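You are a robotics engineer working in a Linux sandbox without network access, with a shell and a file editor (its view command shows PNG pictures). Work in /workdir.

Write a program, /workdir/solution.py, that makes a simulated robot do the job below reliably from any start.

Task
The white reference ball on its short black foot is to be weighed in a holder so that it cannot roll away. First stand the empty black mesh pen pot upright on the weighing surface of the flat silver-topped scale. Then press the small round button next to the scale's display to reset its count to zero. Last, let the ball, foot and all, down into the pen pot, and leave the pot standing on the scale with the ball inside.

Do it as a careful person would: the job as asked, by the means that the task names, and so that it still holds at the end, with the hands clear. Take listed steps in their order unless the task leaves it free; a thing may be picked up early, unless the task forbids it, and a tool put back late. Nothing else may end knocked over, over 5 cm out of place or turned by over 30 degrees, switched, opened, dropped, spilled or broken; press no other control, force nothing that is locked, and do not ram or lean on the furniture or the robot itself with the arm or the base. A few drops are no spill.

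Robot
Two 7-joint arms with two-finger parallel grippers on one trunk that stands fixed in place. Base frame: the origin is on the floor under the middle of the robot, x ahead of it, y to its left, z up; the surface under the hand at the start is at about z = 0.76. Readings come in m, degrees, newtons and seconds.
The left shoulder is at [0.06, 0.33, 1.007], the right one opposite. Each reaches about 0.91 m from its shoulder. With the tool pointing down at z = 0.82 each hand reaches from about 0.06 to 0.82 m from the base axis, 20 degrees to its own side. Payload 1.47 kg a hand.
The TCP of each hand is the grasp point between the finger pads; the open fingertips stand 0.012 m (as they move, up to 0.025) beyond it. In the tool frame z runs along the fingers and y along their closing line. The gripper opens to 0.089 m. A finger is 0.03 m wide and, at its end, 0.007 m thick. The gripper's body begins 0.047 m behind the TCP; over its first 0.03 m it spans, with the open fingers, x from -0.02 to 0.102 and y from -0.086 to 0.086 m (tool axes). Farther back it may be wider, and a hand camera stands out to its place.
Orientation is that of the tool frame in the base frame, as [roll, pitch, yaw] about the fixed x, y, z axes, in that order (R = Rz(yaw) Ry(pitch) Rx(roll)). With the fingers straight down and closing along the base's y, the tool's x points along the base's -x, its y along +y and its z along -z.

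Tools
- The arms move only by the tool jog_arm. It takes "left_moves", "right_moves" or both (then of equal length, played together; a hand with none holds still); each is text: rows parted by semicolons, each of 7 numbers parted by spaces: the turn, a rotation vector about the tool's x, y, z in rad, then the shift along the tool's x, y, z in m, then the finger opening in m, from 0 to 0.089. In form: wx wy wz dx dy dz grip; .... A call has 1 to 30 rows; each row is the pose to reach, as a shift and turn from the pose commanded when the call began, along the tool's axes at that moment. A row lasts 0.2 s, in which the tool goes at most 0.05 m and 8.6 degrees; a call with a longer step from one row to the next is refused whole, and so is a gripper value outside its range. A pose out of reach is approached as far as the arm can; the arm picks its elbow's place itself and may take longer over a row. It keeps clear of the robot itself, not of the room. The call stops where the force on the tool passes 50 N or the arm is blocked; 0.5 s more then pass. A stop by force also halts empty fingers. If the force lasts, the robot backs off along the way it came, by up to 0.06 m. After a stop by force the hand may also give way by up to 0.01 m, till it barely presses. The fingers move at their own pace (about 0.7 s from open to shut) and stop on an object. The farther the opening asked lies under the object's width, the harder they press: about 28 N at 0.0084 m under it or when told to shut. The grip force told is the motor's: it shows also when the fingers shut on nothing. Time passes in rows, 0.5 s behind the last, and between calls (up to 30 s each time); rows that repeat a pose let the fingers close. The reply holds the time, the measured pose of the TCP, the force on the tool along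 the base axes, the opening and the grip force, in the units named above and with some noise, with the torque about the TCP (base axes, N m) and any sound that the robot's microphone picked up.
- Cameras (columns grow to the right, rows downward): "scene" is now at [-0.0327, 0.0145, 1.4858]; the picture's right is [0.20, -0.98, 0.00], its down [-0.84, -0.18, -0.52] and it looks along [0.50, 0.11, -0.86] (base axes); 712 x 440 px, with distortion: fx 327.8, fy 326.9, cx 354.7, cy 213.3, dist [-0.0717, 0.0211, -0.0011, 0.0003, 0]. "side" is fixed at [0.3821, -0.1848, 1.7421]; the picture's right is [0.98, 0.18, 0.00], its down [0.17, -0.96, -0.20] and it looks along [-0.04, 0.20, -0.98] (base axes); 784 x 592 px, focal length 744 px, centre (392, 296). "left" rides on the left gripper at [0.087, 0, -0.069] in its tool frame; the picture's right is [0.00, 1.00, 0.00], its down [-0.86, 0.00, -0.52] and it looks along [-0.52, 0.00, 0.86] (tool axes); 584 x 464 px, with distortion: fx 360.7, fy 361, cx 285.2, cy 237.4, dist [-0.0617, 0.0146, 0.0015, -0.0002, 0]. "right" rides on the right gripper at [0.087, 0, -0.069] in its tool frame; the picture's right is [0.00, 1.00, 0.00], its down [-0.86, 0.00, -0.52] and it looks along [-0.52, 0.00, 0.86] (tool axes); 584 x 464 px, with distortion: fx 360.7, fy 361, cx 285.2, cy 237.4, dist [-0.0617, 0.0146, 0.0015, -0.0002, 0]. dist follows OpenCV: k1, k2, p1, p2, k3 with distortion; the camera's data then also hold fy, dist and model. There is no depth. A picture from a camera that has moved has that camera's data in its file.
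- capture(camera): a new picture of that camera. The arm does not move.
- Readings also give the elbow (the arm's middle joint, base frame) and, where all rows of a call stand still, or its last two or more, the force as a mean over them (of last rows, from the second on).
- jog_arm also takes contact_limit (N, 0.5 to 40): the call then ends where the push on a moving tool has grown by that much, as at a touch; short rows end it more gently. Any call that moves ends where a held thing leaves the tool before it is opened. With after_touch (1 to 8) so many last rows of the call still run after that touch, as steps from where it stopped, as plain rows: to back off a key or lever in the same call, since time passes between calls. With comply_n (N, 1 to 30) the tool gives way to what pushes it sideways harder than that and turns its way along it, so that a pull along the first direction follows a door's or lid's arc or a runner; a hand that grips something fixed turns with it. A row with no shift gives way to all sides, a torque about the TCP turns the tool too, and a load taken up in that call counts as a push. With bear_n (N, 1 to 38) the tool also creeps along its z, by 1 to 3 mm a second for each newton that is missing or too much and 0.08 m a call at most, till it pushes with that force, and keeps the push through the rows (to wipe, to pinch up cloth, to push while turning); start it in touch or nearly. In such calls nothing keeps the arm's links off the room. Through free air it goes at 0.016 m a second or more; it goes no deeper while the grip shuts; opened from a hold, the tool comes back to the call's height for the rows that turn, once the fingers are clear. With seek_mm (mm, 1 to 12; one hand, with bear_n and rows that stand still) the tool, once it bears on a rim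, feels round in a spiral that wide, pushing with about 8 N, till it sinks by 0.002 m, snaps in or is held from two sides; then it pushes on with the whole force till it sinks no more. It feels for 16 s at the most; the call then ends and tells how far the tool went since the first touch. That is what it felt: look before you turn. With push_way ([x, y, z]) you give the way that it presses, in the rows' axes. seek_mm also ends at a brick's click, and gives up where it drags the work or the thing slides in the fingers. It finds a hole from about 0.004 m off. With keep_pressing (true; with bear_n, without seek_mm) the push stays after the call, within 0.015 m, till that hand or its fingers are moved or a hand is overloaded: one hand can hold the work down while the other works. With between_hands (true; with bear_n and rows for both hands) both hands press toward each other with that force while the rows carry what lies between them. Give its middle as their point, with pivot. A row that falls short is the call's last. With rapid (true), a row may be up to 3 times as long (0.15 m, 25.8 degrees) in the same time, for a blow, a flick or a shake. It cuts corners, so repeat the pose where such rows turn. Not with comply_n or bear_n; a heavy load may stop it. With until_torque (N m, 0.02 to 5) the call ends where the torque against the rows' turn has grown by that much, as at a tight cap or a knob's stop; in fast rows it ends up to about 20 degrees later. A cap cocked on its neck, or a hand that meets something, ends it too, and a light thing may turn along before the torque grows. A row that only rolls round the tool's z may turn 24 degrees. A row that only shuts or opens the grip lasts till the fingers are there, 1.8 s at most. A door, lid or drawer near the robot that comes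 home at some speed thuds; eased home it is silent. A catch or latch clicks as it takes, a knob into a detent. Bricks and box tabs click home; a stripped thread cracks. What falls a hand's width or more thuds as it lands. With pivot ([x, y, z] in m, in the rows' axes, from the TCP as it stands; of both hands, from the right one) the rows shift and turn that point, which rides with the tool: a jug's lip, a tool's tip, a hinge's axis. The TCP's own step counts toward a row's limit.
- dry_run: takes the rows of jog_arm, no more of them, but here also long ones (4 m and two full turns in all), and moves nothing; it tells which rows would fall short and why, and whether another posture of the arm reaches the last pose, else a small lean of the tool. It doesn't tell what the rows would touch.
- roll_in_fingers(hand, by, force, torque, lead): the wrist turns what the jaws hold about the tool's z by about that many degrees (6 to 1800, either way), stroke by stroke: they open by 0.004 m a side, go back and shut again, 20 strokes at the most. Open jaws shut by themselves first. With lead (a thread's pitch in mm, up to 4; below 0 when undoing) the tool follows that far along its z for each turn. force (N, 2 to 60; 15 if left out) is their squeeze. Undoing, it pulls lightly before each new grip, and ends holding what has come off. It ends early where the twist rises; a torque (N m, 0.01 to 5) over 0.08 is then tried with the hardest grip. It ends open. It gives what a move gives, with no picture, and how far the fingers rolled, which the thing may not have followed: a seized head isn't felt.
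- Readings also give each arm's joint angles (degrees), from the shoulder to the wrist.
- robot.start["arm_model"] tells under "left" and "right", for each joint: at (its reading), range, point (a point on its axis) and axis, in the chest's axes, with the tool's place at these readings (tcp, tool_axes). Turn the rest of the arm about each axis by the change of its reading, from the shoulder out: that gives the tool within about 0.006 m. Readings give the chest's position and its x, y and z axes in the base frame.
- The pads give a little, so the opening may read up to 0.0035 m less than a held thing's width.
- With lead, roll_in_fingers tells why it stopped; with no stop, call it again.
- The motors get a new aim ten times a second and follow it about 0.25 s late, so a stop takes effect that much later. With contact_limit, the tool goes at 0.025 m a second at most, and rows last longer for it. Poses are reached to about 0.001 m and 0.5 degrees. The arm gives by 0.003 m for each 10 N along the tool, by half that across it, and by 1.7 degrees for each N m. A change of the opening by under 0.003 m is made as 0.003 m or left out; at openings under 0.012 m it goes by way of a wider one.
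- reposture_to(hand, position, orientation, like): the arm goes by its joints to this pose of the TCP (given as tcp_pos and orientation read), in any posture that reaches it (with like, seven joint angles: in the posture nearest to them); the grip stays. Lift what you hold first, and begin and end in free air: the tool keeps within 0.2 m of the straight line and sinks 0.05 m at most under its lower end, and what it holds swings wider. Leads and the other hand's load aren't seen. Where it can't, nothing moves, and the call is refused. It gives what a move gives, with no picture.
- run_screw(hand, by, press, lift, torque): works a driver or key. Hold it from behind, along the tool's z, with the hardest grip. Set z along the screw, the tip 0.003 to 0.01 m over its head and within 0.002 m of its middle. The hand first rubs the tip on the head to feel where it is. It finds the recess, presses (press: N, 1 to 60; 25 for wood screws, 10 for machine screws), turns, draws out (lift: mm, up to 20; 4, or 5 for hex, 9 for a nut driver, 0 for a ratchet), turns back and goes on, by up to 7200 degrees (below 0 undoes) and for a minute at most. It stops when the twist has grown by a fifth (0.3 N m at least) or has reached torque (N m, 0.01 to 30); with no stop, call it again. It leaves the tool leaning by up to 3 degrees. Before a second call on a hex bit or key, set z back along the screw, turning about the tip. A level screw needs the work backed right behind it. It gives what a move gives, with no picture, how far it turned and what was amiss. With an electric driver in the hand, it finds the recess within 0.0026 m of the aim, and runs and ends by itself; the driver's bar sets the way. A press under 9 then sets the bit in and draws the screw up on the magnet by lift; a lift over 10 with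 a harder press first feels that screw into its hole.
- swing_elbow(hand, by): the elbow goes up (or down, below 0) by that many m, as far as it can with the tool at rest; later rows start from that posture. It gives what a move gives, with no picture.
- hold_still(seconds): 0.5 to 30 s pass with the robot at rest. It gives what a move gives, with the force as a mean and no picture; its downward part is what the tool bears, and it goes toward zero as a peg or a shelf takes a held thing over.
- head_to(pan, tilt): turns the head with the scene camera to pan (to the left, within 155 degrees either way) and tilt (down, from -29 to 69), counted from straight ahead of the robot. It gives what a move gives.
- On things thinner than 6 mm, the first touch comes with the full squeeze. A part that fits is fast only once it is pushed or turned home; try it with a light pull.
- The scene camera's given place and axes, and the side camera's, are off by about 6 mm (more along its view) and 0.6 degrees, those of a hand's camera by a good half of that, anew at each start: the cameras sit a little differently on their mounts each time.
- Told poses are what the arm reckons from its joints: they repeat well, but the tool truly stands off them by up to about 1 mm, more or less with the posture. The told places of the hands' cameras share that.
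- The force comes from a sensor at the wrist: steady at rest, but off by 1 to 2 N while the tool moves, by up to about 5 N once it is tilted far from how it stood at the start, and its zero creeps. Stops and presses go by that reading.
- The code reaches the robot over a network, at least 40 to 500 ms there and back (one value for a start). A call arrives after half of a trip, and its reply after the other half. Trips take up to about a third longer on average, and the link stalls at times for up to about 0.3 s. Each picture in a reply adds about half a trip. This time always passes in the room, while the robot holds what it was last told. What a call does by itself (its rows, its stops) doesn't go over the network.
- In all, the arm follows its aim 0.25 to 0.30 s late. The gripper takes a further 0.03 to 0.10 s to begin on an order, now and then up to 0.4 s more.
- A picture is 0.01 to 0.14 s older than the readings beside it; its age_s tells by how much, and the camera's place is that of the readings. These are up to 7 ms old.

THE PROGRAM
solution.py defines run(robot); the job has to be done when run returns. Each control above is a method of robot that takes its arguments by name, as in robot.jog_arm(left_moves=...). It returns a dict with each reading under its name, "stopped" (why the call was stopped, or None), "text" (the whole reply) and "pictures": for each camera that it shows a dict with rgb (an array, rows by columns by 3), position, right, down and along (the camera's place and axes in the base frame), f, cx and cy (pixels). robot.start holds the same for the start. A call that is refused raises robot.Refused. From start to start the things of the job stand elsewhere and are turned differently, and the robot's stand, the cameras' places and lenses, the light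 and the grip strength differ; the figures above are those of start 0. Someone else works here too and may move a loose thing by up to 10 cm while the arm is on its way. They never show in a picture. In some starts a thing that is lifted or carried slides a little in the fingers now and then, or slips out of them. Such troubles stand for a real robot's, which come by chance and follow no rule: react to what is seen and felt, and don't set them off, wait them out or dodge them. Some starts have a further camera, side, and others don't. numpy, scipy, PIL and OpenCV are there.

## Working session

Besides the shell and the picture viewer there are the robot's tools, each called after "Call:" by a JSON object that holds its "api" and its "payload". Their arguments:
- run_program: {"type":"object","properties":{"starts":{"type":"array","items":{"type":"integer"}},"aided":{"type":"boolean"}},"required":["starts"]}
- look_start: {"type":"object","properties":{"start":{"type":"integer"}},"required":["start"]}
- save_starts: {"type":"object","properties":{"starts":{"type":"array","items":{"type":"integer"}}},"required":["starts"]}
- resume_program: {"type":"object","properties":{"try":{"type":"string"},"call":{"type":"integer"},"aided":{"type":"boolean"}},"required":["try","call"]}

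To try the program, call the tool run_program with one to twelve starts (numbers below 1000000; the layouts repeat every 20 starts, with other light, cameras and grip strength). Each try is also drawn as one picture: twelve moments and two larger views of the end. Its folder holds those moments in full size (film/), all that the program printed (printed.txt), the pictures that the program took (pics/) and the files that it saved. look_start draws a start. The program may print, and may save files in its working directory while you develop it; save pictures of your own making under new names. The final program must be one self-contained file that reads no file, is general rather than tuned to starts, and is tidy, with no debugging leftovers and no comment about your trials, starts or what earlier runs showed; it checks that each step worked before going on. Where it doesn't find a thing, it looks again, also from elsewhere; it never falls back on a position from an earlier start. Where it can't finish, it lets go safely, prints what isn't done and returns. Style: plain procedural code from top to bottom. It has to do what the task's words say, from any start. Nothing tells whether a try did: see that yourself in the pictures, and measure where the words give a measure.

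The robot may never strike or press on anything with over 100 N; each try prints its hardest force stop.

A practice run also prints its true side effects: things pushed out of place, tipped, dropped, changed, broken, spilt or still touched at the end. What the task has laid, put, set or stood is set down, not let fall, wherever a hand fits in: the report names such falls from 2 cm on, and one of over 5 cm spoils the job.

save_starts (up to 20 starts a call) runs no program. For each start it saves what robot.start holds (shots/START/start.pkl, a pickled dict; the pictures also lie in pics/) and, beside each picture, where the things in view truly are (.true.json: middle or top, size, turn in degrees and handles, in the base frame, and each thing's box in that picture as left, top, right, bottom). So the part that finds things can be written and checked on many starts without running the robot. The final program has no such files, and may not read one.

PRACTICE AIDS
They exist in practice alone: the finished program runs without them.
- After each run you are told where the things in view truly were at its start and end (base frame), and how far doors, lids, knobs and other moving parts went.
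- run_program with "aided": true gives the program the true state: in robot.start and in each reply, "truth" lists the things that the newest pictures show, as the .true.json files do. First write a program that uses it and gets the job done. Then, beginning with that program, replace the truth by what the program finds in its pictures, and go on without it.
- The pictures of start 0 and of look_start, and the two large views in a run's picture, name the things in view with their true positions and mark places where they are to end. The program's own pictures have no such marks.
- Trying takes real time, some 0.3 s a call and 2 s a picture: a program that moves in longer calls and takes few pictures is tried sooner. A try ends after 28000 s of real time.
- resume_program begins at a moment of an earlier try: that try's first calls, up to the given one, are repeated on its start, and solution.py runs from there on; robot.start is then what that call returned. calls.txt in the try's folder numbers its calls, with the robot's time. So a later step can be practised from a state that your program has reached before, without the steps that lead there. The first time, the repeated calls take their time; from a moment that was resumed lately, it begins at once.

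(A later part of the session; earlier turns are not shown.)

```bash
cd /workdir && sed -n 1,460p solution.py
```

```text
"""Stand the pen pot on the scale, zero the scale, and let the reference ball down into the pot.

Things are found by laying their known outlines over the edges in the hand cameras' pictures.
The pose of the pot is its bottom's middle and its axis, that of the ball is the
ball's middle and the way from foot to ball, that of the scale is its top's middle
and the way from its display to its far end: six numbers each, in the base frame.
"""
import contextlib

import cv2
import numpy as np
from scipy.spatial.transform import Rotation

UP = np.array([0.0, 0.0, 1.0])
RANDOM = np.random.default_rng(0)

# Sizes in metres. Places on the scale are (away from the user, to the left, up).
TABLE = 0.76
WORK_MIDDLE, WORK_REACH = (0.48, 0.0), (0.24, 0.55)
SCALE_HALF = np.array([0.110, 0.085])
SCALE_HEIGHT = 0.018
PAN = (0.018, 0.0, 0.0)
BUTTON = (-0.086, -0.055, 0.003)
DISPLAY = (-0.0868, 0.0, 0.0005)
POT_RADIUS = 0.040
POT_HEIGHT = 0.098
BALL_RADIUS = 0.015
BALL_HEIGHT = 0.0445
FOOT_RADIUS = 0.0165

# The robot. POSTURE is an arm's joint angles with the elbow high and the hand at a lookout.
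# The shut fingertips stand SHUT_TIP past the TCP; the knuckles, too wide to enter the pot, lie KNUCKLES behind it.
SIDES = {"left": 1, "right": -1}
DOWN = Rotation.from_euler("xyz", [180, 0, 180], degrees=True)
POSTURE = [30, -31, -8, 123, -4, 87, -156]
WRIST_STOP = np.radians(-25)
OPEN = 0.089
SHUT_TIP = 0.024
KNUCKLES = 0.0225
TRAVEL_HEIGHT = TABLE + 0.19
LOOKOUTS = ((0.36, 0.22, 1.10), (0.47, 0.16, 1.06), (0.32, 0.38, 1.04), (0.29, 0.16, 1.02))


class Unfinished(Exception):
    """The job can't go on; the text says why."""


# ---------------------------------------------------------------- geometry

def unit(vectors):
    return vectors / np.maximum(np.linalg.norm(vectors, axis=-1, keepdims=True), 1e-9)


def dot(a, b):
    return (a * b).sum(-1, keepdims=True)


def angle_between(a, b):
    return float(np.degrees(np.arccos(np.clip(unit(a) @ unit(b), -1, 1))))


def direction(tilt, heading):
    """The unit vector that leans from the vertical by tilt toward heading (degrees)."""
    tilt, heading = np.radians([tilt, heading])
    return np.array([np.sin(tilt) * np.cos(heading), np.sin(tilt) * np.sin(heading), np.cos(tilt)])


def on_scale(scale, place):
    """The point in the base frame of a place on the scale."""
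    ahead = unit(scale[..., 3:])
    return scale[..., :3] + place[0] * ahead + place[1] * np.cross(UP, ahead) + place[2] * UP


def outside_scale(scale, points):
    """How far points lie outside the scale's footprint; below 0 within it."""
    ahead = unit(scale[3:])
    beyond = np.abs((points - scale[:3]) @ np.array([ahead, np.cross(UP, ahead)]).T) - SCALE_HALF
    return np.linalg.norm(np.maximum(beyond, 0), axis=-1) + np.minimum(beyond.max(-1), 0)


# ---------------------------------------------------------------- pictures

def make_view(picture, shift=0.0):
    """A picture with its camera's data, the camera's place corrected by shift."""
    return {"rgb": np.asarray(picture["rgb"], np.float32),
            "eye": np.array(picture["position"], float) + shift,
            "axes": np.array([picture["right"], picture["down"], picture["along"]], float),
            "focal": np.array([picture["f"], picture.get("fy", picture["f"])]),
            "middle": np.array([picture["cx"], picture["cy"]]),
            "dist": picture.get("dist", np.zeros(5)),
            "edges": {}}


def project(view, points):
    local = (points - view["eye"]) @ view["axes"].T
    depth = np.maximum(local[..., 2], 1e-3)
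    x, y = local[..., 0] / depth, local[..., 1] / depth
    k1, k2, p1, p2, k3 = view["dist"]
    r = np.minimum(x * x + y * y, 2.5)
    stretch = 1 + r * (k1 + r * (k2 + r * k3))
    lens = np.stack([x * stretch + 2 * p1 * x * y + p2 * (r + 2 * x * x),
                     y * stretch + 2 * p2 * x * y + p1 * (r + 2 * y * y)], -1)
    return lens * view["focal"] + view["middle"]


def sample(image, pixels):
    pixels = np.clip(pixels, -9, 9999).astype(np.float32)
    return np.concatenate([cv2.remap(image, pixels[first:first + 30000], None, cv2.INTER_LINEAR)
                           for first in range(0, len(pixels), 30000)])


def edges(view, blur):
    """The gradient of the most telling colour channel, evened out so that faint edges count too."""
    if blur not in view["edges"]:
        smooth = cv2.GaussianBlur(view["rgb"], (0, 0), blur)
        slope = np.stack([cv2.Sobel(smooth, -1, 1, 0), cv2.Sobel(smooth, -1, 0, 1)], -1) * (blur / 8)
        size = np.linalg.norm(slope, axis=-1, keepdims=True)
        best = size.argmax(2)[:, :, None]
        view["edges"][blur] = np.take_along_axis(slope / (size + 8), best, 2)[:, :, 0].astype(np.float32)
    return view["edges"][blur]


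# ---------------------------------------------------------------- outlines
# An outline takes a view and many poses and gives curves as (points, a point on the
# inner side, shade, weight). The shade is 1 where the inner side is the darker one,
# -1 where it is the brighter one and 0 where it may be either.

def arc(middle, first, second, radius, start, end, pieces):
    angles = np.radians(np.linspace(start, end, pieces + 1))[None, :, None]
    return middle[:, None] + radius * (np.cos(angles) * first[:, None] + np.sin(angles) * second[:, None])


def line(start, end, pieces):
    return np.linspace(start, end, pieces + 1, axis=1)


def facing(view, point, axis):
    """Unit vectors across an axis, toward the camera and sideways, and whether it looks from above."""
    side = unit(np.cross(axis, view["eye"] - point) + 1e-9)
    return np.cross(side, axis), side, dot(view["eye"] - point, axis) > 0


def finger_outline(view, shifts):
    """The open fingers in the tool frame, as seen by a camera that sits off its place by shifts."""
    borders = [((-0.014, 0, -0.018), (-0.014, 0, 0.008), 12), ((-0.010, 0, 0.0115), (0.010, 0, 0.0115), 8),
               ((0.015, 0.003, 0.0117), (0.015, 0.0065, 0.0117), 4),
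               ((0.015, 0.0075, 0.010), (0.015, 0.0075, -0.001), 6),
               ((0.015, 0.0086, -0.006), (0.015, 0.0086, -0.020), 8)]
    curves = []
    for mirror in (np.array([1, 1, 1]), np.array([1, -1, 1])):
        pad = np.array([0, view["opening"] / 2, 0]) * mirror - shifts
        curves += [(line(pad + start * mirror, pad + end * mirror, pieces),
                    pad + (0.005, 0.002, -0.005) * mirror, 1, 1) for start, end, pieces in borders]
    return curves


def scale_outline(view, poses):
    middle, ahead = poses[:, :3], unit(poses[:, 3:])
    left = np.cross(UP, ahead)
    length, width, corner = 0.1096, 0.084, 0.020
    display, button = on_scale(poses, DISPLAY), on_scale(poses, BUTTON)
    curves = [(arc(button, ahead, left, 0.0085, 0, 360, 10), button, 0, 1)]
    for sign in (-1, 1):
        for centre, out, along, pieces, shade in (
                (middle, length * ahead, (width - corner) * left, 8, 0),
                (middle, width * left, (length - corner) * ahead, 10, 0),
                (display, 0.012 * ahead, 0.028 * left, 7, -1),
                (display, 0.030 * left, 0.010 * ahead, 5, -1)):
            curves.append((line(centre + sign * out - along, centre + sign * out + along, pieces), centre, shade, 1))
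        for other in (-1, 1):
            pivot = on_scale(poses, (sign * (length - corner), other * (width - corner), 0))
            curves.append((arc(pivot, sign * ahead, other * left, corner, 0, 90, 3), middle, 0, 1))
    return curves


def pot_outline(view, poses):
    """The dark bands round the pot's foot and rim, and its two flanks."""
    bottom, axis = poses[:, :3], unit(poses[:, 3:])
    curves = []
    for low, high, pieces in ((0.002, 0.009, 9), (0.0905, 0.097, 12)):
        near, side, from_above = facing(view, bottom + high * axis, axis)
        nearer = bottom + axis * np.where(from_above, high, low)
        farther = bottom + axis * np.where(from_above, low, high)
        curves += [(arc(nearer, near, side, 0.039, 100, 260, pieces), nearer, 1, 1),
                   (arc(farther, near, side, 0.0383, 105, 255, pieces), farther, -1, 1),
                   (arc(nearer, near, side, 0.040, -70, 70, pieces * 2 // 3), nearer, -1, 1),
                   (arc(farther, near, side, 0.041, -80, 80, pieces), farther, 1, 1)]
    inward = np.clip(POT_RADIUS / np.maximum(dot(view["eye"] - bottom, near), 1e-6), 0, 1)
    for sign in (-1, 1):
        flank = bottom + 0.0397 * (inward * near + sign * np.sqrt(1 - inward ** 2) * side)
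        curves.append((line(flank + 0.01 * axis, flank + 0.088 * axis, 7), bottom + 0.05 * axis, 1, 1))
    return curves


def sphere_outline(view, poses):
    """The ball alone, light on a darker ground."""
    ray = unit(poses[:, :3] - view["eye"])
    across = unit(np.cross(ray, view["axes"][1]))
    return [(arc(poses[:, :3], across, np.cross(ray, across), BALL_RADIUS, 0, 360, 24), poses[:, :3], -1, 1)]


def foot_frame(view, poses):
    """The middle of the ball's foot and its axis, followed by how it faces the camera."""
    axis = unit(poses[:, 3:])
    foot = poses[:, :3] - (BALL_HEIGHT - 0.003) * axis
    return (foot, axis) + facing(view, foot, axis)


def foot_outline(view, poses):
    """The near side of the ball's foot, which shows plainly even between the fingers."""
    foot, axis, near, side, from_above = foot_frame(view, poses)
    return [(arc(foot - axis * np.where(from_above, 0.0025, -0.0025), near, side, FOOT_RADIUS, -90, 90, 9), foot, 1, 1)]


def ball_shading(view, poses):
    """1 where the picture is light at the ball's place and dark grey at its foot's, down to 0 where it isn't."""
    foot, _, near, side, _ = foot_frame(view, poses)
    light = arc(poses[:, :3], view["axes"][:1], view["axes"][1:2], 0.008, 0, 270, 3)
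    light = sample(view["rgb"], project(view, light)).min((1, 2))
    dark = np.median(sample(view["rgb"], project(view, arc(foot, near, side, 0.0135, -70, 70, 2))), axis=1)
    return np.clip((light - dark.mean(1) - 15) / 40, 0, 1) * np.clip((55 - np.ptp(dark, axis=1)) / 20, 0, 1)


def in_line(view, points, middle, normal, radius):
    """Which pieces of a curve lie on a line of sight that meets a disc."""
    rays, offset = (points[:, 1:] + points[:, :-1]) / 2 - view["eye"], (middle - view["eye"])[:, None]
    hits = rays * dot(offset, normal[:, None]) / (dot(rays, normal[:, None]) + 1e-9)
    return np.linalg.norm(hits - offset, axis=-1) < radius


def ball_outline(view, poses):
    """The ball, its foot and its stem, less what they hide of each other.

    The ball's own edge weighs little against the table, which may come out just as white.
    """
    middle = poses[:, :3]
    foot, axis, near, side, from_above = foot_frame(view, poses)
    face = foot + axis * np.where(from_above, 0.0025, -0.0025)
    parts = foot_outline(view, poses) + [(arc(face, near, side, FOOT_RADIUS, 90, 270, 9), foot, 1, 1)]
    for out in (side, -side):
        stem, flank = foot + 0.004 * out, foot + FOOT_RADIUS * out
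        parts += [(line(stem + 0.006 * axis, stem + 0.026 * axis, 4), foot + 0.015 * axis, 0, 2),
                  (line(flank - 0.001 * axis, flank + 0.001 * axis, 2), foot, 1, 2)]
    weights = [weight * ~(from_above & in_line(view, points, middle, middle - view["eye"], BALL_RADIUS))
               for points, _, _, weight in parts]
    parts += sphere_outline(view, poses)
    weights.append(np.where(in_line(view, parts[-1][0], face, axis, FOOT_RADIUS), 1.5 * from_above, 0.6))
    share = (ball_shading(view, poses) / np.hstack(weights).mean(1))[:, None]
    return [part[:3] + (share * weight,) for part, weight in zip(parts, weights)]


# ---------------------------------------------------------------- fitting

def support(views, outline, poses, blur):
    """For each pose, how well the pictures' edges bear out the outline: about 0 to 0.8."""
    total = np.zeros(len(poses))
    for view in views:
        for first in range(0, len(poses), 2000):
            pieces = []
            for points, inner, shade, weight in outline(view, poses[first:first + 2000]):
                pixels = project(view, points)
                middles = (pixels[:, 1:] + pixels[:, :-1]) / 2
                along = unit(np.diff(pixels, axis=1))
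                out = along[..., ::-1] * (1, -1)
                out *= np.sign(dot(middles - project(view, inner)[:, None], out))
                slope = sample(edges(view, blur), middles)
                across = dot(slope, out)[..., 0]
                pieces.append(weight * ((shade * across if shade else abs(across)) - abs(dot(slope, along)[..., 0])))
            total[first:first + 2000] += np.hstack(pieces).mean(1)
    return total / len(views)


def refine(views, outline, pose, spread, blurs=(3.0, 1.2)):
    """Climb from pose to the best fit nearby, trying poses about spread away; gives (support, pose)."""
    spread = np.array(spread, float)
    for blur in blurs:
        middle, scatter = pose, np.diag(spread ** 2)
        for _ in range(2 * np.count_nonzero(spread) + 2):
            tries = RANDOM.multivariate_normal(middle, scatter, 32 * np.count_nonzero(spread))
            tries[0] = pose
            supports = support(views, outline, tries, blur)
            elite = tries[np.argsort(-supports)[:len(tries) // 6]]
            scatter = 0.3 * scatter + 0.55 * (elite - middle).T @ (elite - middle) / len(elite)
            pose, middle = elite[0], elite.mean(0)
        spread = spread / 2.5
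    return supports.max(), pose


def camera_shift(picture, position, rotation, opening):
    """How far a hand's camera sits off its told place (tool frame), from where it sees the open fingers."""
    view = make_view(picture)
    view.update(eye=rotation.inv().apply(view["eye"] - position), axes=rotation.inv().apply(view["axes"]),
                opening=opening)
    return max((refine([view], finger_outline, np.zeros(3), [0.005] * 3, (6.0, 3.0, 1.2)) for _ in range(3)),
               key=lambda found: found[0])


# ---------------------------------------------------------------- searching a picture
# outline, in_hand: how the thing shows on the table and between the fingers.
# step: the search grid's width. faint, plain: the support that it needs where it is expected, and elsewhere.
# tilts: how it may rest after a fall. rings: (place on its axis, radius) of its surface.
# holds: (place on its axis, how far beyond the TCP) where it may be gripped, best first.
# hovers: how far off the hand looks before it grips. tip: how far the fingers then reach past the TCP.
# opening, squeeze: the fingers' opening before the grip and for it. slack: how far it may slide in the grip.

THINGS = {
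    "scale": {"outline": scale_outline, "step": 0.008, "faint": 0.30, "plain": 0.36},
    "pot": {"outline": pot_outline, "in_hand": pot_outline, "step": 0.003, "faint": 0.12, "plain": 0.15,
            "tilts": (15,), "rings": ((0, POT_RADIUS), (POT_HEIGHT / 2, POT_RADIUS), (POT_HEIGHT, POT_RADIUS)),
            "holds": ((POT_HEIGHT - 0.030, 0), (POT_HEIGHT - 0.015, 0)), "hovers": (0.09, 0.06), "tip": 0.015,
            "opening": OPEN, "squeeze": 0.068, "width": 0.079, "slack": 0.006},
    "ball": {"outline": ball_outline, "in_hand": foot_outline, "step": 0.004, "faint": 0.22, "plain": 0.28,
             "tilts": (65, 92, 118), "rings": ((-BALL_HEIGHT, FOOT_RADIUS), (-0.005, 0.0145), (0.005, 0.0145)),
             "holds": ((0, 0.0155), (0, 0.018)), "hovers": (0.065, 0.035), "tip": 0.0225,
             "opening": 0.05, "squeeze": 0.027, "width": 0.0295, "slack": 0.003},
}


def surface_points(name, poses, pieces):
    origin, axis = poses[:, :3], unit(poses[:, 3:])
    side = unit(np.cross(axis, UP) + (1e-6, 0, 0))
    return np.hstack([arc(origin + along * axis, side, np.cross(axis, side), radius, 0, 360, pieces)
                      for along, radius in THINGS[name]["rings"]])


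def settle(name, poses, scale):
    """The poses, raised or lowered till the thing rests on the table or on the scale."""
    if name == "scale":
        return np.c_[poses[:, :2], np.full(len(poses), TABLE + SCALE_HEIGHT), poses[:, 3:]]
    points = surface_points(name, poses, 4 if name == "ball" else 12)
    floor = TABLE + SCALE_HEIGHT * (outside_scale(scale, points) < 0)
    return np.c_[poses[:, :3] + UP * (floor - points[..., 2]).max(1, keepdims=True), poses[:, 3:]]


def in_picture(view, points):
    pixels = project(view, points)
    return np.all((pixels > 5) & (pixels < np.array(view["rgb"].shape[1::-1]) - 5), axis=-1)


def candidates(views, name, scale, spots, any_way):
    """The poses of a thing at spots: as it is meant to stand, or else any way it may have come to rest."""
    if name == "scale":
        postures = [(90, heading) for heading in (range(0, 360, 6) if any_way else range(-18, 19, 6))]
    elif any_way:
        postures = [(tilt, heading) for tilt in THINGS[name]["tilts"] for heading in range(0, 360, 15)]
        near_edge = spots[np.abs(outside_scale(scale, spots)) < 0.045]
    else:
        postures = [(0, 0)]
    found = [np.zeros((0, 6))]
    for tilt, heading in postures:
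        places = near_edge if 0 < tilt < 85 or tilt > 95 else spots
        if len(places):
            poses = settle(name, np.c_[places, np.tile(direction(tilt, heading), (len(places), 1))], scale)
            if name == "ball":
                poses = poses[np.max([ball_shading(view, poses) for view in views], axis=0) > 0.3]
            found.append(poses)
    return np.vstack(found)


def search(views, name, scale, middle, reach, any_way=False):
    """The best fit of a thing within reach (x, y) of middle; gives (support, pose)."""
    outline, step = THINGS[name]["outline"], THINGS[name]["step"]
    x, y = np.meshgrid(*(m + np.arange(-r, r + step / 2, step) for m, r in zip(middle, np.ones(2) * reach)))
    spots = np.c_[x.ravel(), y.ravel(), np.full(x.size, TABLE + 0.03)]
    poses = candidates(views, name, scale, spots[np.any([in_picture(view, spots) for view in views], axis=0)], any_way)
    if not len(poses):
        return 0.0, None
    distance = min(np.linalg.norm(poses[:, :3].mean(0) - view["eye"]) for view in views)
    blur = max(round(1.2 * step * views[0]["focal"][0] / distance) / 2, 1.5)
    poses = poses[np.argsort(-support(views, outline, poses, blur))]
    if name == "scale":
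        spread = (step, step, 0, 0.04, 0.04, 0)
    elif any_way:
        spread = (step, step, step * (len(views) > 1), 0.08, 0.08, 0)
    else:
        spread = (step, step, 0, 0, 0, 0)
    fits = []
    while len(poses) and len(fits) < 5:
        fits.append(refine(views, outline, poses[0], spread, (blur, 1.2)))
        poses = poses[np.linalg.norm((poses - poses[0]) * (1, 1, 1, 0.03, 0.03, 0.03), axis=1) > 0.015]
    fit, pose = max(fits, key=lambda found: found[0])
    return fit, np.r_[pose[:3], unit(pose[3:])]


def pot_shows_ball(view, pot):
    """Whether a picture from above shows the ball, standing or lying, anywhere on the pot's floor."""
    across = np.arange(-0.03, 0.03, 0.0015)
    places = np.stack(np.meshgrid(across, across, (BALL_RADIUS + 0.002, BALL_HEIGHT + 0.002)), -1).reshape(-1, 3)
    places = places[np.linalg.norm(places[:, :2], axis=1) < 0.03]
    return support([view], sphere_outline, pot[:3] + places, 2.0).max() > 0.5


def display_shows_zero(view, scale):
    """Whether the display's writing is as short as "0 g"; it is centred, so more digits widen it."""
    along, across = np.meshgrid(np.arange(-8, 8.1, 0.5), np.arange(-25, 25.1, 0.5), indexing="ij")
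    points = on_scale(scale, (DISPLAY[0] + along[..., None] / 1000, across[..., None] / 1000, DISPLAY[2]))
    grey = sample(view["rgb"], project(view, points)).mean(2)
    ink = np.percentile(grey, 80) - grey.min(0)
    written = across[0][ink > 0.45 * ink.max()]
    return bool(ink.max() > 50 and -17 < written.min() < -9 and 9 < written.max() < 17)


# ---------------------------------------------------------------- moving the hands
# A hand's pose is six numbers too: its TCP, its lean from straight down (x and y of a
# rotation vector) and its yaw, which is counted so that it never crosses the wrist's stop.

def orientation(poses):
    return Rotation.from_rotvec(poses[..., 3:] * (1, 1, 0)) * Rotation.from_rotvec(poses[..., 3:] * UP) * DOWN


def make_pose(hand, position, rotation):
    back = -rotation.apply(UP)
    lean = unit(np.cross(UP, back)) * np.arccos(np.clip(back[..., 2:], -1, 1))
    yaw = (Rotation.from_rotvec(lean).inv() * rotation * DOWN.inv()).as_rotvec()[..., 2:]
    yaw = SIDES[hand] * ((SIDES[hand] * yaw - WRIST_STOP) % (2 * np.pi) + WRIST_STOP)
    return np.concatenate([position, lean[..., :2], yaw], -1)


def pointing_down(position):
    return np.r_[position, 0, 0, 0]


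def shifted(pose, by):
    return np.r_[pose[:3] + by, pose[3:]]


def at_height(pose, height):
    return shifted(pose, (height - pose[2]) * UP)


def backed_off(pose, distance):
    return shifted(pose, -distance * orientation(pose).apply(UP))


def hand_pose(job, hand):
    rotation = Rotation.from_euler("xyz", job["reading"][hand + "_orientation"], degrees=True)
    return make_pose(hand, np.array(job["reading"][hand + "_tcp_pos"]), rotation)


def rows_through(job, hand, poses):
    """The argument of jog_arm or dry_run that takes a hand through poses."""
    start = hand_pose(job, hand)
    to_tool = orientation(start).inv()
    turns = (to_tool * orientation(poses)).as_rotvec()
    for turn, before in zip(turns[1:], turns):
        if turn @ before < -1:
            turn -= 2 * np.pi * unit(turn)
    rows = np.c_[turns, to_tool.apply(poses[:, :3] - start[:3]), np.full(len(poses), job["opening"][hand])]
    return {hand + "_moves": ";".join(" ".join(f"{value:.5f}" for value in row) for row in rows)}


def move(job, hand, goal, step=0.04, limit=None):
    """Go straight to goal, or till a touch of limit newtons; True if the hand arrives unhindered."""
    guard = {"contact_limit": limit} if limit else {}
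    while True:
        start = hand_pose(job, hand)
        turn = np.linalg.norm(goal[3:5] - start[3:5]) + abs(goal[5] - start[5])
        count = int(max(np.linalg.norm(goal[:3] - start[:3]) / step, np.degrees(turn) / 7.5)) + 1
        poses = np.linspace(start, goal, count + 1)[1:23]
        job["reading"] = job["robot"].jog_arm(**rows_through(job, hand, poses), **guard)
```

```bash
cd /workdir && sed -n 460,906p solution.py
```

```text
        job["reading"] = job["robot"].jog_arm(**rows_through(job, hand, poses), **guard)
        miss = hand_pose(job, hand) - poses[-1]
        if job["reading"]["stopped"] or np.linalg.norm(miss[:3]) > 0.005 or np.linalg.norm(miss[3:]) > 0.06:
            return False
        if len(poses) == count:
            return True


def set_fingers(job, hand, opening):
    """Open or shut the fingers with the hand at rest; gives the opening that they reach."""
    job["opening"][hand] = opening
    job["reading"] = job["robot"].jog_arm(**rows_through(job, hand, np.array([hand_pose(job, hand)] * 2)))
    return job["reading"][hand + "_grip_width"]


def over_the_top(start, goal, height):
    """The stops of a way that rises to height, crosses and sinks to goal."""
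    return [at_height(start, max(start[2], height)), at_height(goal, max(goal[2], height)), goal]


def follow(job, hand, stops, step=0.04):
    for stop in stops:
        if np.abs(stop - hand_pose(job, hand))[:3].max() > 0.0015 or np.abs(stop - hand_pose(job, hand)).max() > 0.02:
            if not move(job, hand, stop, step):
                return False
    return True


def travel(job, hand, goal):
    """Take the empty hand to goal, above whatever stands on the table."""
    return follow(job, hand, over_the_top(hand_pose(job, hand), goal, TRAVEL_HEIGHT))


def keep_posture(job, hand):
    """Elbow and wrist drift as the hand turns and leans, which costs reach: bring them back if need be."""
    reading, robot = job["reading"], job["robot"]
    if np.abs(np.subtract(reading[hand + "_joint angles"], POSTURE)).max() > 25:
        with contextlib.suppress(robot.Refused):
            job["reading"] = robot.reposture_to(hand=hand, position=reading[hand + "_tcp_pos"],
                                                orientation=reading[hand + "_orientation"], like=POSTURE)


def way_through(stops, pieces):
    return np.vstack([np.linspace(start, end, pieces + 1)[1:] for start, end in zip(stops, stops[1:])])


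def reachable(job, hand, stops):
    poses = way_through([hand_pose(job, hand)] + stops, 7)
    return "short" not in job["robot"].dry_run(**rows_through(job, hand, poses))["text"]


# ---------------------------------------------------------------- planning

def hand_points(name):
    """Points over the fingers, knuckles, body and wrist of a hand that is opened for a thing (tool frame)."""
    pad, tip = THINGS[name]["opening"] / 2, THINGS[name]["tip"]
    boxes = (((-0.015, 0.015, 3), (pad, pad + 0.008, 2), (tip - 0.035, tip, 3)),
             ((-0.015, 0.015, 3), (pad, pad + 0.023, 2), (-0.047, tip - 0.035, 3)),
             ((-0.020, 0.102, 7), (0, pad + 0.042, 5), (-0.077, -0.047, 2)),
             ((-0.050, 0.102, 6), (0, 0.055, 3), (-0.250, -0.090, 5)))
    half = np.vstack([np.stack(np.meshgrid(*(np.linspace(*span) for span in box)), -1).reshape(-1, 3)
                      for box in boxes])
    return np.vstack([half, half * (1, -1, 1)])


def clearance(job, poses, points):
    """For each pose of a hand, how far points that ride with it stay off the table, the scale and the pot."""
    points = poses[:, None, :3] + points @ orientation(poses).as_matrix().transpose(0, 2, 1)
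    height = points[..., 2] - TABLE
    gaps = [height, np.maximum(outside_scale(job["scale"], points), height - SCALE_HEIGHT)]
    if job["pot"] is not None:
        offset, axis = points - job["pot"][:3], job["pot"][3:]
        gaps.append(np.maximum(np.linalg.norm(np.cross(offset, axis), axis=-1) - POT_RADIUS,
                               np.abs(offset @ axis - POT_HEIGHT / 2) - POT_HEIGHT / 2))
    return np.min(gaps, axis=(0, 2))


def turn_between(axis, other):
    return Rotation.from_rotvec(unit(np.cross(axis, other)) * np.radians(angle_between(axis, other)))


def can_raise(slant):
    """Whether a thing gripped at this slant can be stood upright with the hand clear of the table."""
    return (slant > -43) & (slant < 73)


def plan_grasp(job, hand, name):
    """A clear and reachable grip across the thing's axis, with the tool as near to that axis as may be.

    The slant is the angle between the two; a positive one has the camera on top once the thing is
    upright. The hand leans as little as it can, and rather toward the robot, where the table is free.
    After a miss it tries another yaw.
    """
    thing, origin, axis = THINGS[name], job[name][:3], job[name][3:]
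    hold, spin, slant = (part.ravel() for part in np.meshgrid(range(2), range(0, 360, 15), range(-120, 121, 5)))
    spin = spin + np.degrees(np.arctan2(axis[1], axis[0]))
    along, beyond = np.array(thing["holds"])[hold].T[..., None]
    rotations = turn_between(UP, axis) * Rotation.from_euler("ZY", np.c_[spin, slant], degrees=True) * DOWN
    grasps = make_pose(hand, origin + along * axis - beyond * rotations.apply(UP), rotations)
    lean, yaw = np.degrees(np.linalg.norm(grasps[:, 3:5], axis=1)), SIDES[hand] * np.degrees(grasps[:, 5])
    cost = np.abs(slant) + 30 * ~can_raise(slant) + 3 * lean - 85 * rotations.apply(UP) @ job["scale"][3:]
    cost += 15 * hold + 0.05 * np.abs(yaw - 45 * (job["misses"][name] % 3))
    cost[(lean > 50) | (clearance(job, grasps, hand_points(name)) < 0.002)] = np.inf
    for best in np.argsort(cost)[:40]:
        hover = backed_off(grasps[best], thing["hovers"][0])
        way = over_the_top(hand_pose(job, hand), hover, TRAVEL_HEIGHT)[1:] + [grasps[best]]
        if (cost[best] < np.inf
                and clearance(job, np.linspace(hover, grasps[best], 10), hand_points(name)).min() >= 0.002
                and reachable(job, hand, way)):
            return grasps[best]
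    return None


def plan_carry(job, hand, name, held, spot):
    """The stops of a low, clear and reachable way that ends with the held thing just above spot.

    What lies farther off than spot is first drawn toward the robot, away from the things at the back.
    The thing ends upright if its grip allows, the hand leaning out to its own side, which keeps the
    forearm high. Otherwise it ends with its top toward the robot, ready for a better grip.
    """
    start, ahead = hand_pose(job, hand), job["scale"][3:]
    drawn = shifted(start, -max((start[:3] - spot) @ ahead, 0) * ahead)
    rotation, cargo = orientation(start), surface_points(name, held[None], 12)[0]
    if can_raise(np.degrees(np.arctan2(held[3], -held[5]))):
        rotation = turn_between(rotation.apply(held[3:]), UP) * rotation
    rotations = Rotation.from_euler("z", np.arange(0, 360, 15)[:, None], degrees=True) * rotation
    origin = spot + UP * rotation.apply(held[:3] - cargo)[:, 2].max()
    goals = make_pose(hand, origin - rotations.apply(held[:3]), rotations)
    cost = SIDES[hand] * rotations.apply(UP)[:, 1] + rotations.apply(held[3:]) @ ahead
    for goal in goals[np.argsort(cost + 0.1 * np.abs(goals[:, 5] - start[5]))]:
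        for height in np.arange(max(start[2], goal[2]), TRAVEL_HEIGHT + 0.06, 0.015):
            stops = [at_height(start, height)] + over_the_top(drawn, goal, height)
            if clearance(job, way_through(stops, 20), np.vstack([hand_points(name), cargo])).min() > 0.004:
                if reachable(job, hand, stops):
                    return stops
                break
    return None


# ---------------------------------------------------------------- looking

def look(job, hand):
    picture = job["robot"].capture(camera=hand)["pictures"][hand]
    return make_view(picture, orientation(hand_pose(job, hand)).apply(job["shift"][hand]))


def to_lookout(job, hand):
    job["opening"][hand] = OPEN
    if travel(job, hand, pointing_down(np.multiply(LOOKOUTS[job["lookout"]], (1, SIDES[hand], 1)))):
        keep_posture(job, hand)


def calibrate(job):
    """Learn from the open fingers in its picture how each hand's camera sits on its mount."""
    for hand in SIDES:
        to_lookout(job, hand)
    for hand in SIDES:
        opening, pose = set_fingers(job, hand, OPEN), hand_pose(job, hand)
        picture = job["robot"].capture(camera=hand)["pictures"][hand]
        fit, shift = camera_shift(picture, pose[:3], orientation(pose), opening)
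        job["shift"][hand] = shift * (fit > 0.35)


def survey(job, lookout):
    """Take both hands up to a pair of lookouts, the lower hand first, and look over the table."""
    job["lookout"] = lookout
    for hand in sorted(SIDES, key=lambda hand: hand_pose(job, hand)[2]):
        to_lookout(job, hand)
    job["views"] = [look(job, hand) for hand in SIDES]


def find(job, name):
    """Search the whole table for a thing, from one pair of lookouts after the other.

    Each camera errs by some millimetres its own way, so where both show the thing the mean counts.
    """
    for lookout in np.roll(range(len(LOOKOUTS)), -job["misses"][name]):
        if lookout != job["lookout"]:
            survey(job, lookout)
        for any_way in (False, True):
            fits = [search([view], name, job["scale"], WORK_MIDDLE, WORK_REACH, any_way) for view in job["views"]]
            poses = [pose for fit, pose in sorted(fits, key=lambda found: -found[0]) if fit >= THINGS[name]["plain"]]
            if poses:
                job[name] = np.mean([pose for pose in poses if np.linalg.norm(pose[:3] - poses[0][:3]) < 0.025
                                     and angle_between(pose[3:], poses[0][3:]) < 5], axis=0)
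                return
    raise Unfinished(f"the {name} is nowhere to be seen")


def confirm(job, view, name, within):
    """Whether a thing is seen within so far of where it was last; if so, its place is brought up to date."""
    spread = (0.004, 0.004, 0, 0, 0, 0)
    fit, pose = refine([view], THINGS[name]["outline"], job[name], spread, (5.0, 1.2))
    if fit < THINGS[name]["faint"] or np.linalg.norm(pose[:3] - job[name][:3]) > within:
        return False
    job[name] = pose
    return True


def stands_upright(pose):
    return angle_between(pose[3:], UP) < 4


def inspect(job, hand, name):
    """Look at a thing from two sides to learn how it stands or lies; True if both pictures show it."""
    thing, views = THINGS[name], []
    for side in (0.045, -0.045):
        offset = (0.04 * (job["misses"][name] % 3 - 1), side * SIDES[hand], 0)
        travel(job, hand, at_height(pointing_down(job[name][:3] + offset), TRAVEL_HEIGHT + 0.01))
        views.append(look(job, hand))
    fit, pose = search(views, name, job["scale"], job[name], 0.05)
    if fit < 0.4:
        fallen_fit, fallen = search(views, name, job["scale"], job[name], 0.045, any_way=True)
        if fallen_fit > max(fit + 0.05, 0.35) and angle_between(fallen[3:], UP) > min(thing["tilts"]) / 2.5:
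            fit, pose = fallen_fit, fallen
    if fit < thing["faint"] or min(support([view], thing["outline"], pose[None], 1.2)[0] for view in views) < fit / 2:
        return False
    rested = settle(name, pose[None], job["scale"])[0]
    job[name] = rested if abs(rested[2] - pose[2]) < 0.008 else pose
    return True


def depth_in_hand(job, hand, name, held):
    """How much farther along the fingers than held (its pose in the tool frame) a thing is seen to be."""
    pose, depths = hand_pose(job, hand), np.arange(-0.008, 0.04, 0.0005)
    rotation = orientation(pose)
    poses = np.c_[pose[:3] + rotation.apply(held[:3] + depths[:, None] * UP),
                  np.tile(rotation.apply(held[3:]), (len(depths), 1))]
    return depths[support([look(job, hand)], THINGS[name]["in_hand"], poses, 2.0).argmax()]


# ---------------------------------------------------------------- handling

def nearer_hand(job, point):
    return "left" if np.cross(job["scale"][3:], point[:3] - job["scale"][:3])[2] > 0 else "right"


def holds(job, hand, name):
    width, force = job["reading"][hand + "_grip_width"], job["reading"][hand + "_gripper_force"]
    return force > 5 and abs(width - THINGS[name]["width"]) < 0.004


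def squeeze(job, hand, name):
    """Shut the fingers on a thing, a step farther while they press only faintly, as a weak gripper does."""
    for opening in THINGS[name]["squeeze"] - 0.003 * np.arange(3):
        set_fingers(job, hand, opening)
        if job["reading"][hand + "_gripper_force"] > 10:
            return


def let_go(job, hand, name):
    """Open the fingers round a thing and draw the hand back along them."""
    set_fingers(job, hand, THINGS[name]["opening"])
    job["held"] = None
    move(job, hand, backed_off(hand_pose(job, hand), 0.06), 0.02)


def set_down(job, hand, name):
    """Lower what the hand holds till it is felt to rest, and let go of it."""
    if holds(job, hand, name):
        move(job, hand, at_height(hand_pose(job, hand), TABLE + 0.02), 0.003, limit=3)
    let_go(job, hand, name)


def rake_ball(job, hand):
    """Draw a fallen ball away from the scale or the pot, where it leaves the fingers no room."""
    outward = np.array([0, SIDES[hand], 0])
    job["opening"][hand] = THINGS["ball"]["opening"]
    for rise in np.arange(0.02, 0.03, 0.001):
        start = np.r_[job["ball"][:3] + 0.007 * outward + rise * UP, -0.2 * SIDES[hand], 0, 0]
        way = np.array([shifted(start, 0.03 * UP), start, shifted(start, 0.055 * outward)])
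        if clearance(job, way, hand_points("ball")).min() > 0.003:
            if travel(job, hand, way[0]) and move(job, hand, way[1], 0.01, limit=3):
                move(job, hand, way[2], 0.004, limit=4)
            return


def count_miss(job, name):
    job["misses"][name] += 1
    if job["misses"][name] == 2 * len(LOOKOUTS):
        raise Unfinished(f"the {name} is nowhere that a hand can take it")


def grip(job, hand, name):
    """Close the hand on a thing; gives the thing's pose in the tool frame, or None if it isn't gripped."""
    thing = THINGS[name]
    wanted = inspect(job, hand, name) and not (name == "pot" and pot_on_pan(job))
    grasp = plan_grasp(job, hand, name) if wanted else None
    if grasp is None:
        count_miss(job, name)
        if wanted and name == "ball" and not stands_upright(job["ball"]):
            rake_ball(job, hand)
        return None
    offset = shifted(grasp, -job[name][:3])
    job["opening"][hand] = thing["opening"]
    for distance, way, within in zip(thing["hovers"], (travel, move), (0.007, 0.004)):
        arrived = way(job, hand, backed_off(shifted(offset, job[name][:3]), distance))
        if not (arrived and confirm(job, look(job, hand), name, within)):
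            return None
    grasp = shifted(offset, job[name][:3])
    move(job, hand, backed_off(grasp, thing["hovers"][-1] - 0.003))
    if move(job, hand, grasp, 0.01, limit=4):
        squeeze(job, hand, name)
    if not holds(job, hand, name):
        let_go(job, hand, name)
        count_miss(job, name)
        return None
    job["held"], job["misses"][name] = (hand, name), 0
    to_tool = orientation(hand_pose(job, hand)).inv()
    return np.r_[to_tool.apply(job[name][:3] - hand_pose(job, hand)[:3]), to_tool.apply(job[name][3:])]


def bring_beside_scale(job, hand, name):
    """Pick a thing up and bring it, low over the table, next to the pan; gives its pose in the tool frame.

    A thing that has slid, or that isn't held along its axis, is set down there for a new grip; this
    gives None, as does any other mishap.
    """
    held = grip(job, hand, name)
    if held is None:
        return None
    depth = depth_in_hand(job, hand, name, held)
    job[name] = None
    spot = on_scale(job["scale"], (PAN[0], SIDES[hand] * (SCALE_HALF[1] + 0.065), 0.012))
    stops = plan_carry(job, hand, name, held, spot)
    if stops and follow(job, hand, stops, 0.02) and holds(job, hand, name):
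        if stands_upright(-held) and depth_in_hand(job, hand, name, held) - depth < THINGS[name]["slack"]:
            return held
    set_down(job, hand, name)
    return None


# ---------------------------------------------------------------- the job's steps

def pot_on_pan(job):
    return stands_upright(job["pot"]) and np.linalg.norm(job["pot"][:3] - on_scale(job["scale"], PAN)) < 0.025


def stand_pot(job):
    hand = nearer_hand(job, job["pot"])
    held = bring_beside_scale(job, hand, "pot")
    if held is None:
        return
    job["zeroed"] = False
    beside, watcher = hand_pose(job, hand), "left" if hand == "right" else "right"
    if confirm(job, look(job, watcher), "scale", 0.02):
        over_pan = at_height(shifted(beside, on_scale(job["scale"], PAN) - beside[:3]), beside[2])
        if not (move(job, hand, over_pan, 0.02, limit=3) and confirm(job, look(job, watcher), "scale", 0.012)):
            move(job, hand, beside, 0.02, limit=4)
    set_down(job, hand, "pot")


def sees_zero(job):
    """Read the display from several places, since a lamp's reflection may hide it."""
    for hand, offset in (("left", (0, 0.17, 0.2)), ("left", (-0.06, 0.22, 0.18)), ("right", (0, -0.2, 0.2))):
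        travel(job, hand, pointing_down(on_scale(job["scale"], np.add(DISPLAY, offset))))
        view = look(job, hand)
        if confirm(job, view, "scale", 0.02) and display_shows_zero(view, job["scale"]):
            return True
        to_lookout(job, hand)
    return False


def zero_scale(job):
    hand = nearer_hand(job, on_scale(job["scale"], BUTTON))
    job["opening"][hand] = 0
    travel(job, hand, pointing_down(on_scale(job["scale"], np.add(BUTTON, (-0.02, 0, 0.09)))))
    if not confirm(job, look(job, hand), "scale", 0.02):
        return
    touch = pointing_down(on_scale(job["scale"], BUTTON) + SHUT_TIP * UP)
    pressed = (move(job, hand, shifted(touch, 0.01 * UP))
               and not move(job, hand, shifted(touch, -0.01 * UP), 0.002, limit=8))
    to_lookout(job, hand)
    job["zeroed"] = pressed and sees_zero(job)


def lower_ball(job):
    hand = nearer_hand(job, job["ball"])
    held = bring_beside_scale(job, hand, "ball")
    if held is None:
        return
    beside = hand_pose(job, hand)
    rim = job["pot"][2] + POT_HEIGHT
    raised = at_height(beside, rim + 0.018 + BALL_HEIGHT + held[2])
    job["offered"] = True
    if (follow(job, hand, [raised, shifted(raised, (job["pot"][:3] - raised[:3]) * (1, 1, 0))])
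            and confirm(job, look(job, hand), "pot", 0.016)):
        over_pot = np.r_[job["pot"][:2], raised[2:]]
        if follow(job, hand, [over_pot, at_height(over_pot, rim - KNUCKLES + 0.016)], 0.03):
            move(job, hand, at_height(over_pot, rim - KNUCKLES - 0.01), 0.003, limit=2)
            if holds(job, hand, "ball") and hand_pose(job, hand)[2] < rim - KNUCKLES + 0.008:
                move(job, hand, shifted(hand_pose(job, hand), 0.003 * UP))
                set_fingers(job, hand, THINGS["ball"]["width"] + 0.0035)
                job["held"] = None
    move(job, hand, at_height(hand_pose(job, hand), raised[2]), 0.02)
    if job["held"] and holds(job, hand, "ball"):
        follow(job, hand, [raised, beside])
        set_down(job, hand, "ball")
    job["held"] = None


def ball_in_pot(job):
    """Look down into the pot, from two places if need be."""
    for hand, ahead in (("left", 0.04), ("right", 0.01)):
        travel(job, hand, pointing_down(job["pot"][:3] + (ahead, 0, POT_HEIGHT + 0.11)))
        view = look(job, hand)
        to_lookout(job, hand)
        if pot_shows_ball(view, job["pot"]):
            return True
    return False


def do_job(job):
    """Look over the table and take the step that is due, till the ball is seen in the pot."""
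    calibrate(job)
    for _ in range(20):
        survey(job, 0)
        find(job, "scale")
        find(job, "pot")
        job["placed"] = pot_on_pan(job)
        if not job["placed"]:
            stand_pot(job)
        elif job["offered"] and ball_in_pot(job):
            return
        elif not job["zeroed"]:
            zero_scale(job)
        else:
            find(job, "ball")
            lower_ball(job)
    raise Unfinished("a step keeps failing")


def run(robot):
    job = {"robot": robot, "reading": robot.start, "opening": dict.fromkeys(SIDES, OPEN), "held": None,
           "shift": {}, "views": [], "lookout": 0, "misses": dict.fromkeys(THINGS, 0),
           "scale": None, "pot": None, "ball": None, "placed": False, "zeroed": False, "offered": False}
    try:
        do_job(job)
        print("Done: the pot stands on the zeroed scale with the ball inside.")
    except (Unfinished, robot.Refused) as reason:
        left_undone = ["standing the pot on the scale"] * (not job["placed"])
        left_undone += ["zeroing the scale"] * (not job["zeroed"]) + ["letting the ball into the pot"]
        print(f"Not done: {', '.join(left_undone)} ({reason}).")
        if job["held"]:
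            set_down(job, *job["held"])
        for hand in SIDES:
            to_lookout(job, hand)
```

View /workdir/runs/033_start9903/film.png

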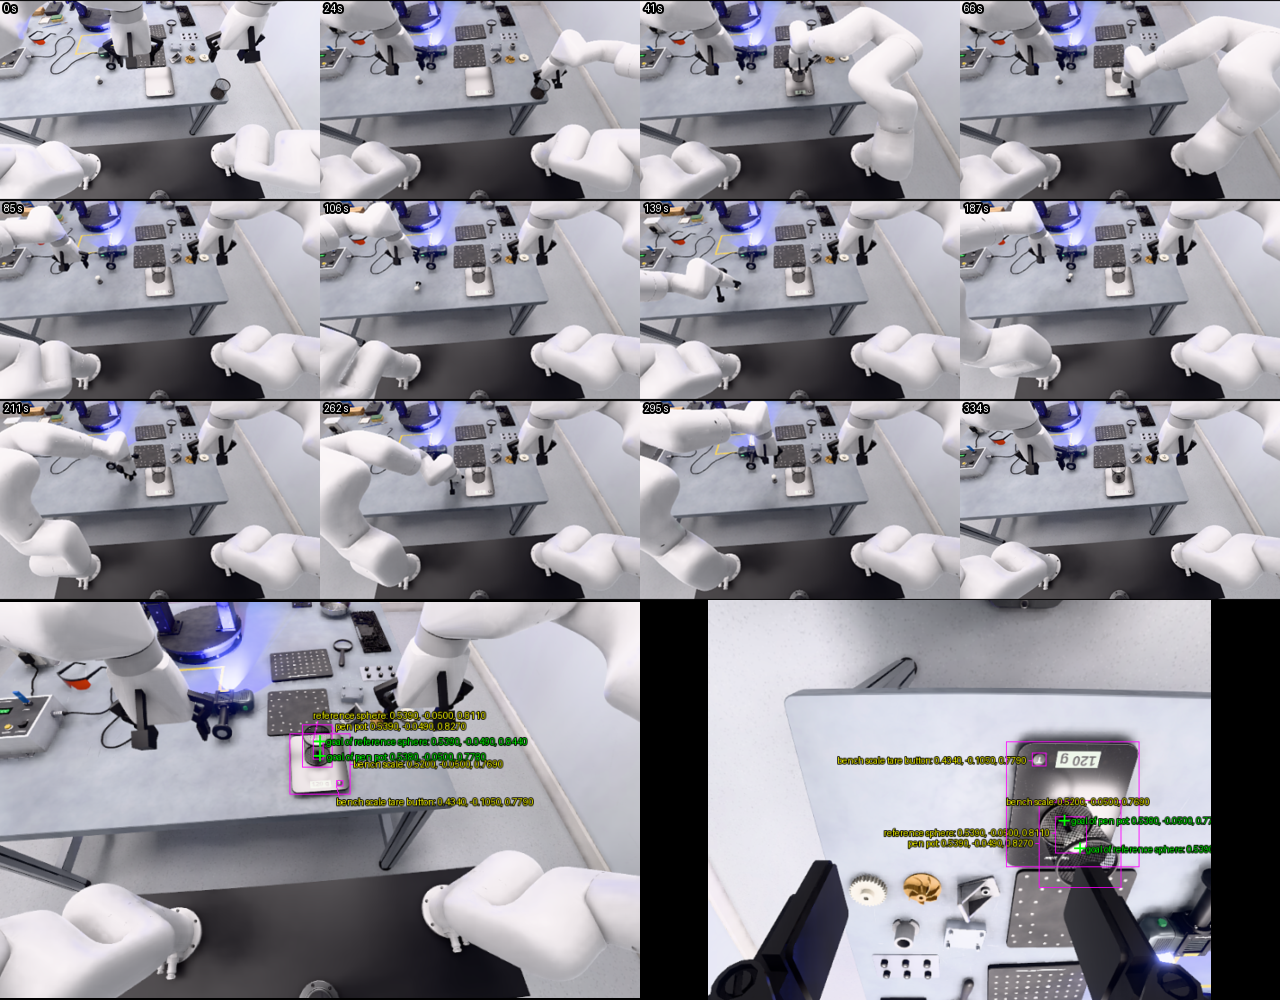

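```bash
cd /workdir && cut -c1-150 runs/033_start9903/calls.txt | sed -n 55,175p
```

```text
55 87.5 s dry_run
56 89.0 s jog_arm
57 90.1 s jog_arm
58 90.2 s capture
59 91.2 s jog_arm
60 91.2 s capture
61 92.2 s jog_arm
62 94.1 s jog_arm
63 99.8 s jog_arm
64 100.8 s jog_arm
65 100.9 s capture
66 101.0 s dry_run
67 102.5 s jog_arm
68 103.9 s jog_arm
69 105.1 s jog_arm
70 106.4 s jog_arm
71 108.4 s jog_arm
72 110.0 s reposture_to
73 110.0 s capture
74 110.1 s capture
75 132.2 s jog_arm
76 132.3 s capture
77 133.5 s jog_arm
78 133.6 s capture
79 136.7 s dry_run
80 138.1 s jog_arm
81 139.5 s jog_arm
82 139.5 s capture
83 140.5 s jog_arm
84 140.6 s capture
85 141.6 s jog_arm
86 143.4 s jog_arm
87 149.2 s jog_arm
88 150.4 s jog_arm
89 150.4 s capture
90 150.6 s dry_run
91 151.8 s jog_arm
92 155.1 s jog_arm
93 156.3 s jog_arm
94 157.5 s jog_arm
95 158.5 s jog_arm
96 161.5 s jog_arm
97 163.0 s reposture_to
98 163.1 s capture
99 163.2 s capture
100 187.0 s jog_arm
101 187.1 s capture
102 188.4 s jog_arm
103 188.4 s capture
104 190.5 s dry_run
105 191.8 s jog_arm
106 193.0 s jog_arm
107 193.1 s capture
108 194.1 s jog_arm
109 194.1 s capture
110 195.0 s jog_arm
111 196.9 s jog_arm
112 202.7 s jog_arm
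113 203.9 s jog_arm
114 203.9 s capture
115 204.1 s dry_run
116 205.0 s jog_arm
117 206.4 s jog_arm
118 211.3 s jog_arm
119 212.9 s jog_arm
120 216.1 s jog_arm
121 217.2 s jog_arm
122 218.4 s jog_arm
123 219.6 s jog_arm
124 224.6 s jog_arm
125 225.8 s jog_arm
126 225.8 s capture
127 225.9 s capture
128 248.8 s jog_arm
129 248.9 s capture
130 250.1 s jog_arm
131 250.2 s capture
132 253.3 s dry_run
133 254.6 s jog_arm
134 255.8 s jog_arm
135 255.8 s capture
136 256.9 s jog_arm
137 257.0 s capture
138 257.9 s jog_arm
139 259.8 s jog_arm
140 261.0 s jog_arm
141 262.2 s jog_arm
142 262.2 s capture
143 262.4 s dry_run
144 263.5 s jog_arm
145 268.5 s jog_arm
146 271.2 s jog_arm
147 272.4 s jog_arm
148 273.8 s jog_arm
149 275.1 s jog_arm
150 280.1 s jog_arm
151 281.7 s reposture_to
152 281.8 s capture
153 281.8 s capture
154 292.1 s jog_arm
155 292.2 s capture
156 293.4 s jog_arm
157 293.5 s capture
158 294.5 s dry_run
159 295.5 s jog_arm
160 296.5 s jog_arm
161 296.5 s capture
162 297.5 s jog_arm
163 297.5 s capture
164 298.5 s jog_arm
165 300.4 s jog_arm
166 306.1 s jog_arm
167 307.3 s jog_arm
168 307.4 s capture
169 307.5 s dry_run
170 308.5 s jog_arm
171 308.6 s capture
172 310.0 s jog_arm
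173 311.4 s jog_arm
174 311.4 s capture
175 312.9 s jog_arm
```

```bash
cd /workdir && cat > dev/tiles.py <<'E'
import sys,glob
from PIL import Image, ImageDraw
out=sys.argv[1]; items=sys.argv[2:]
W,H=292,232; cols=5
rows=(len(items)+cols-1)//cols
im=Image.new('RGB',(W*cols,H*rows))
for i,it in enumerate(items):
    run,n=it.split(':')
    f=glob.glob(f'/workdir/runs/{run}/pics/{int(n):03d}_*.png')[0]
    t=Image.open(f).convert('RGB').resize((W,H)); d=ImageDraw.Draw(t); d.rectangle((0,0,150,12),fill='black'); d.text((2,0),run.split('start')[1]+' '+n,fill='white')
    im.paste(t,(W*(i%cols),H*(i//cols)))
im.save(out)
E
python dev/tiles.py tmp/t9903.png $(for n in 71 77 90 97 105 119 127 133 151 159 165 179 193 196 212; do echo 033_start9903:$n; done)
python dev/tiles.py tmp/tpots.png $(for n in 28 34 61 65 95; do echo 033_start35708:$n; done) $(for n in 44 50 76 80 111; do echo 033_start5570:$n; done) $(for n in 27 32 57 60 76; do echo 033_start86425:$n; done) $(for n in 63 70 72 80 89; do echo 033_start7140:$n; done)
```

```text
(no output)
```

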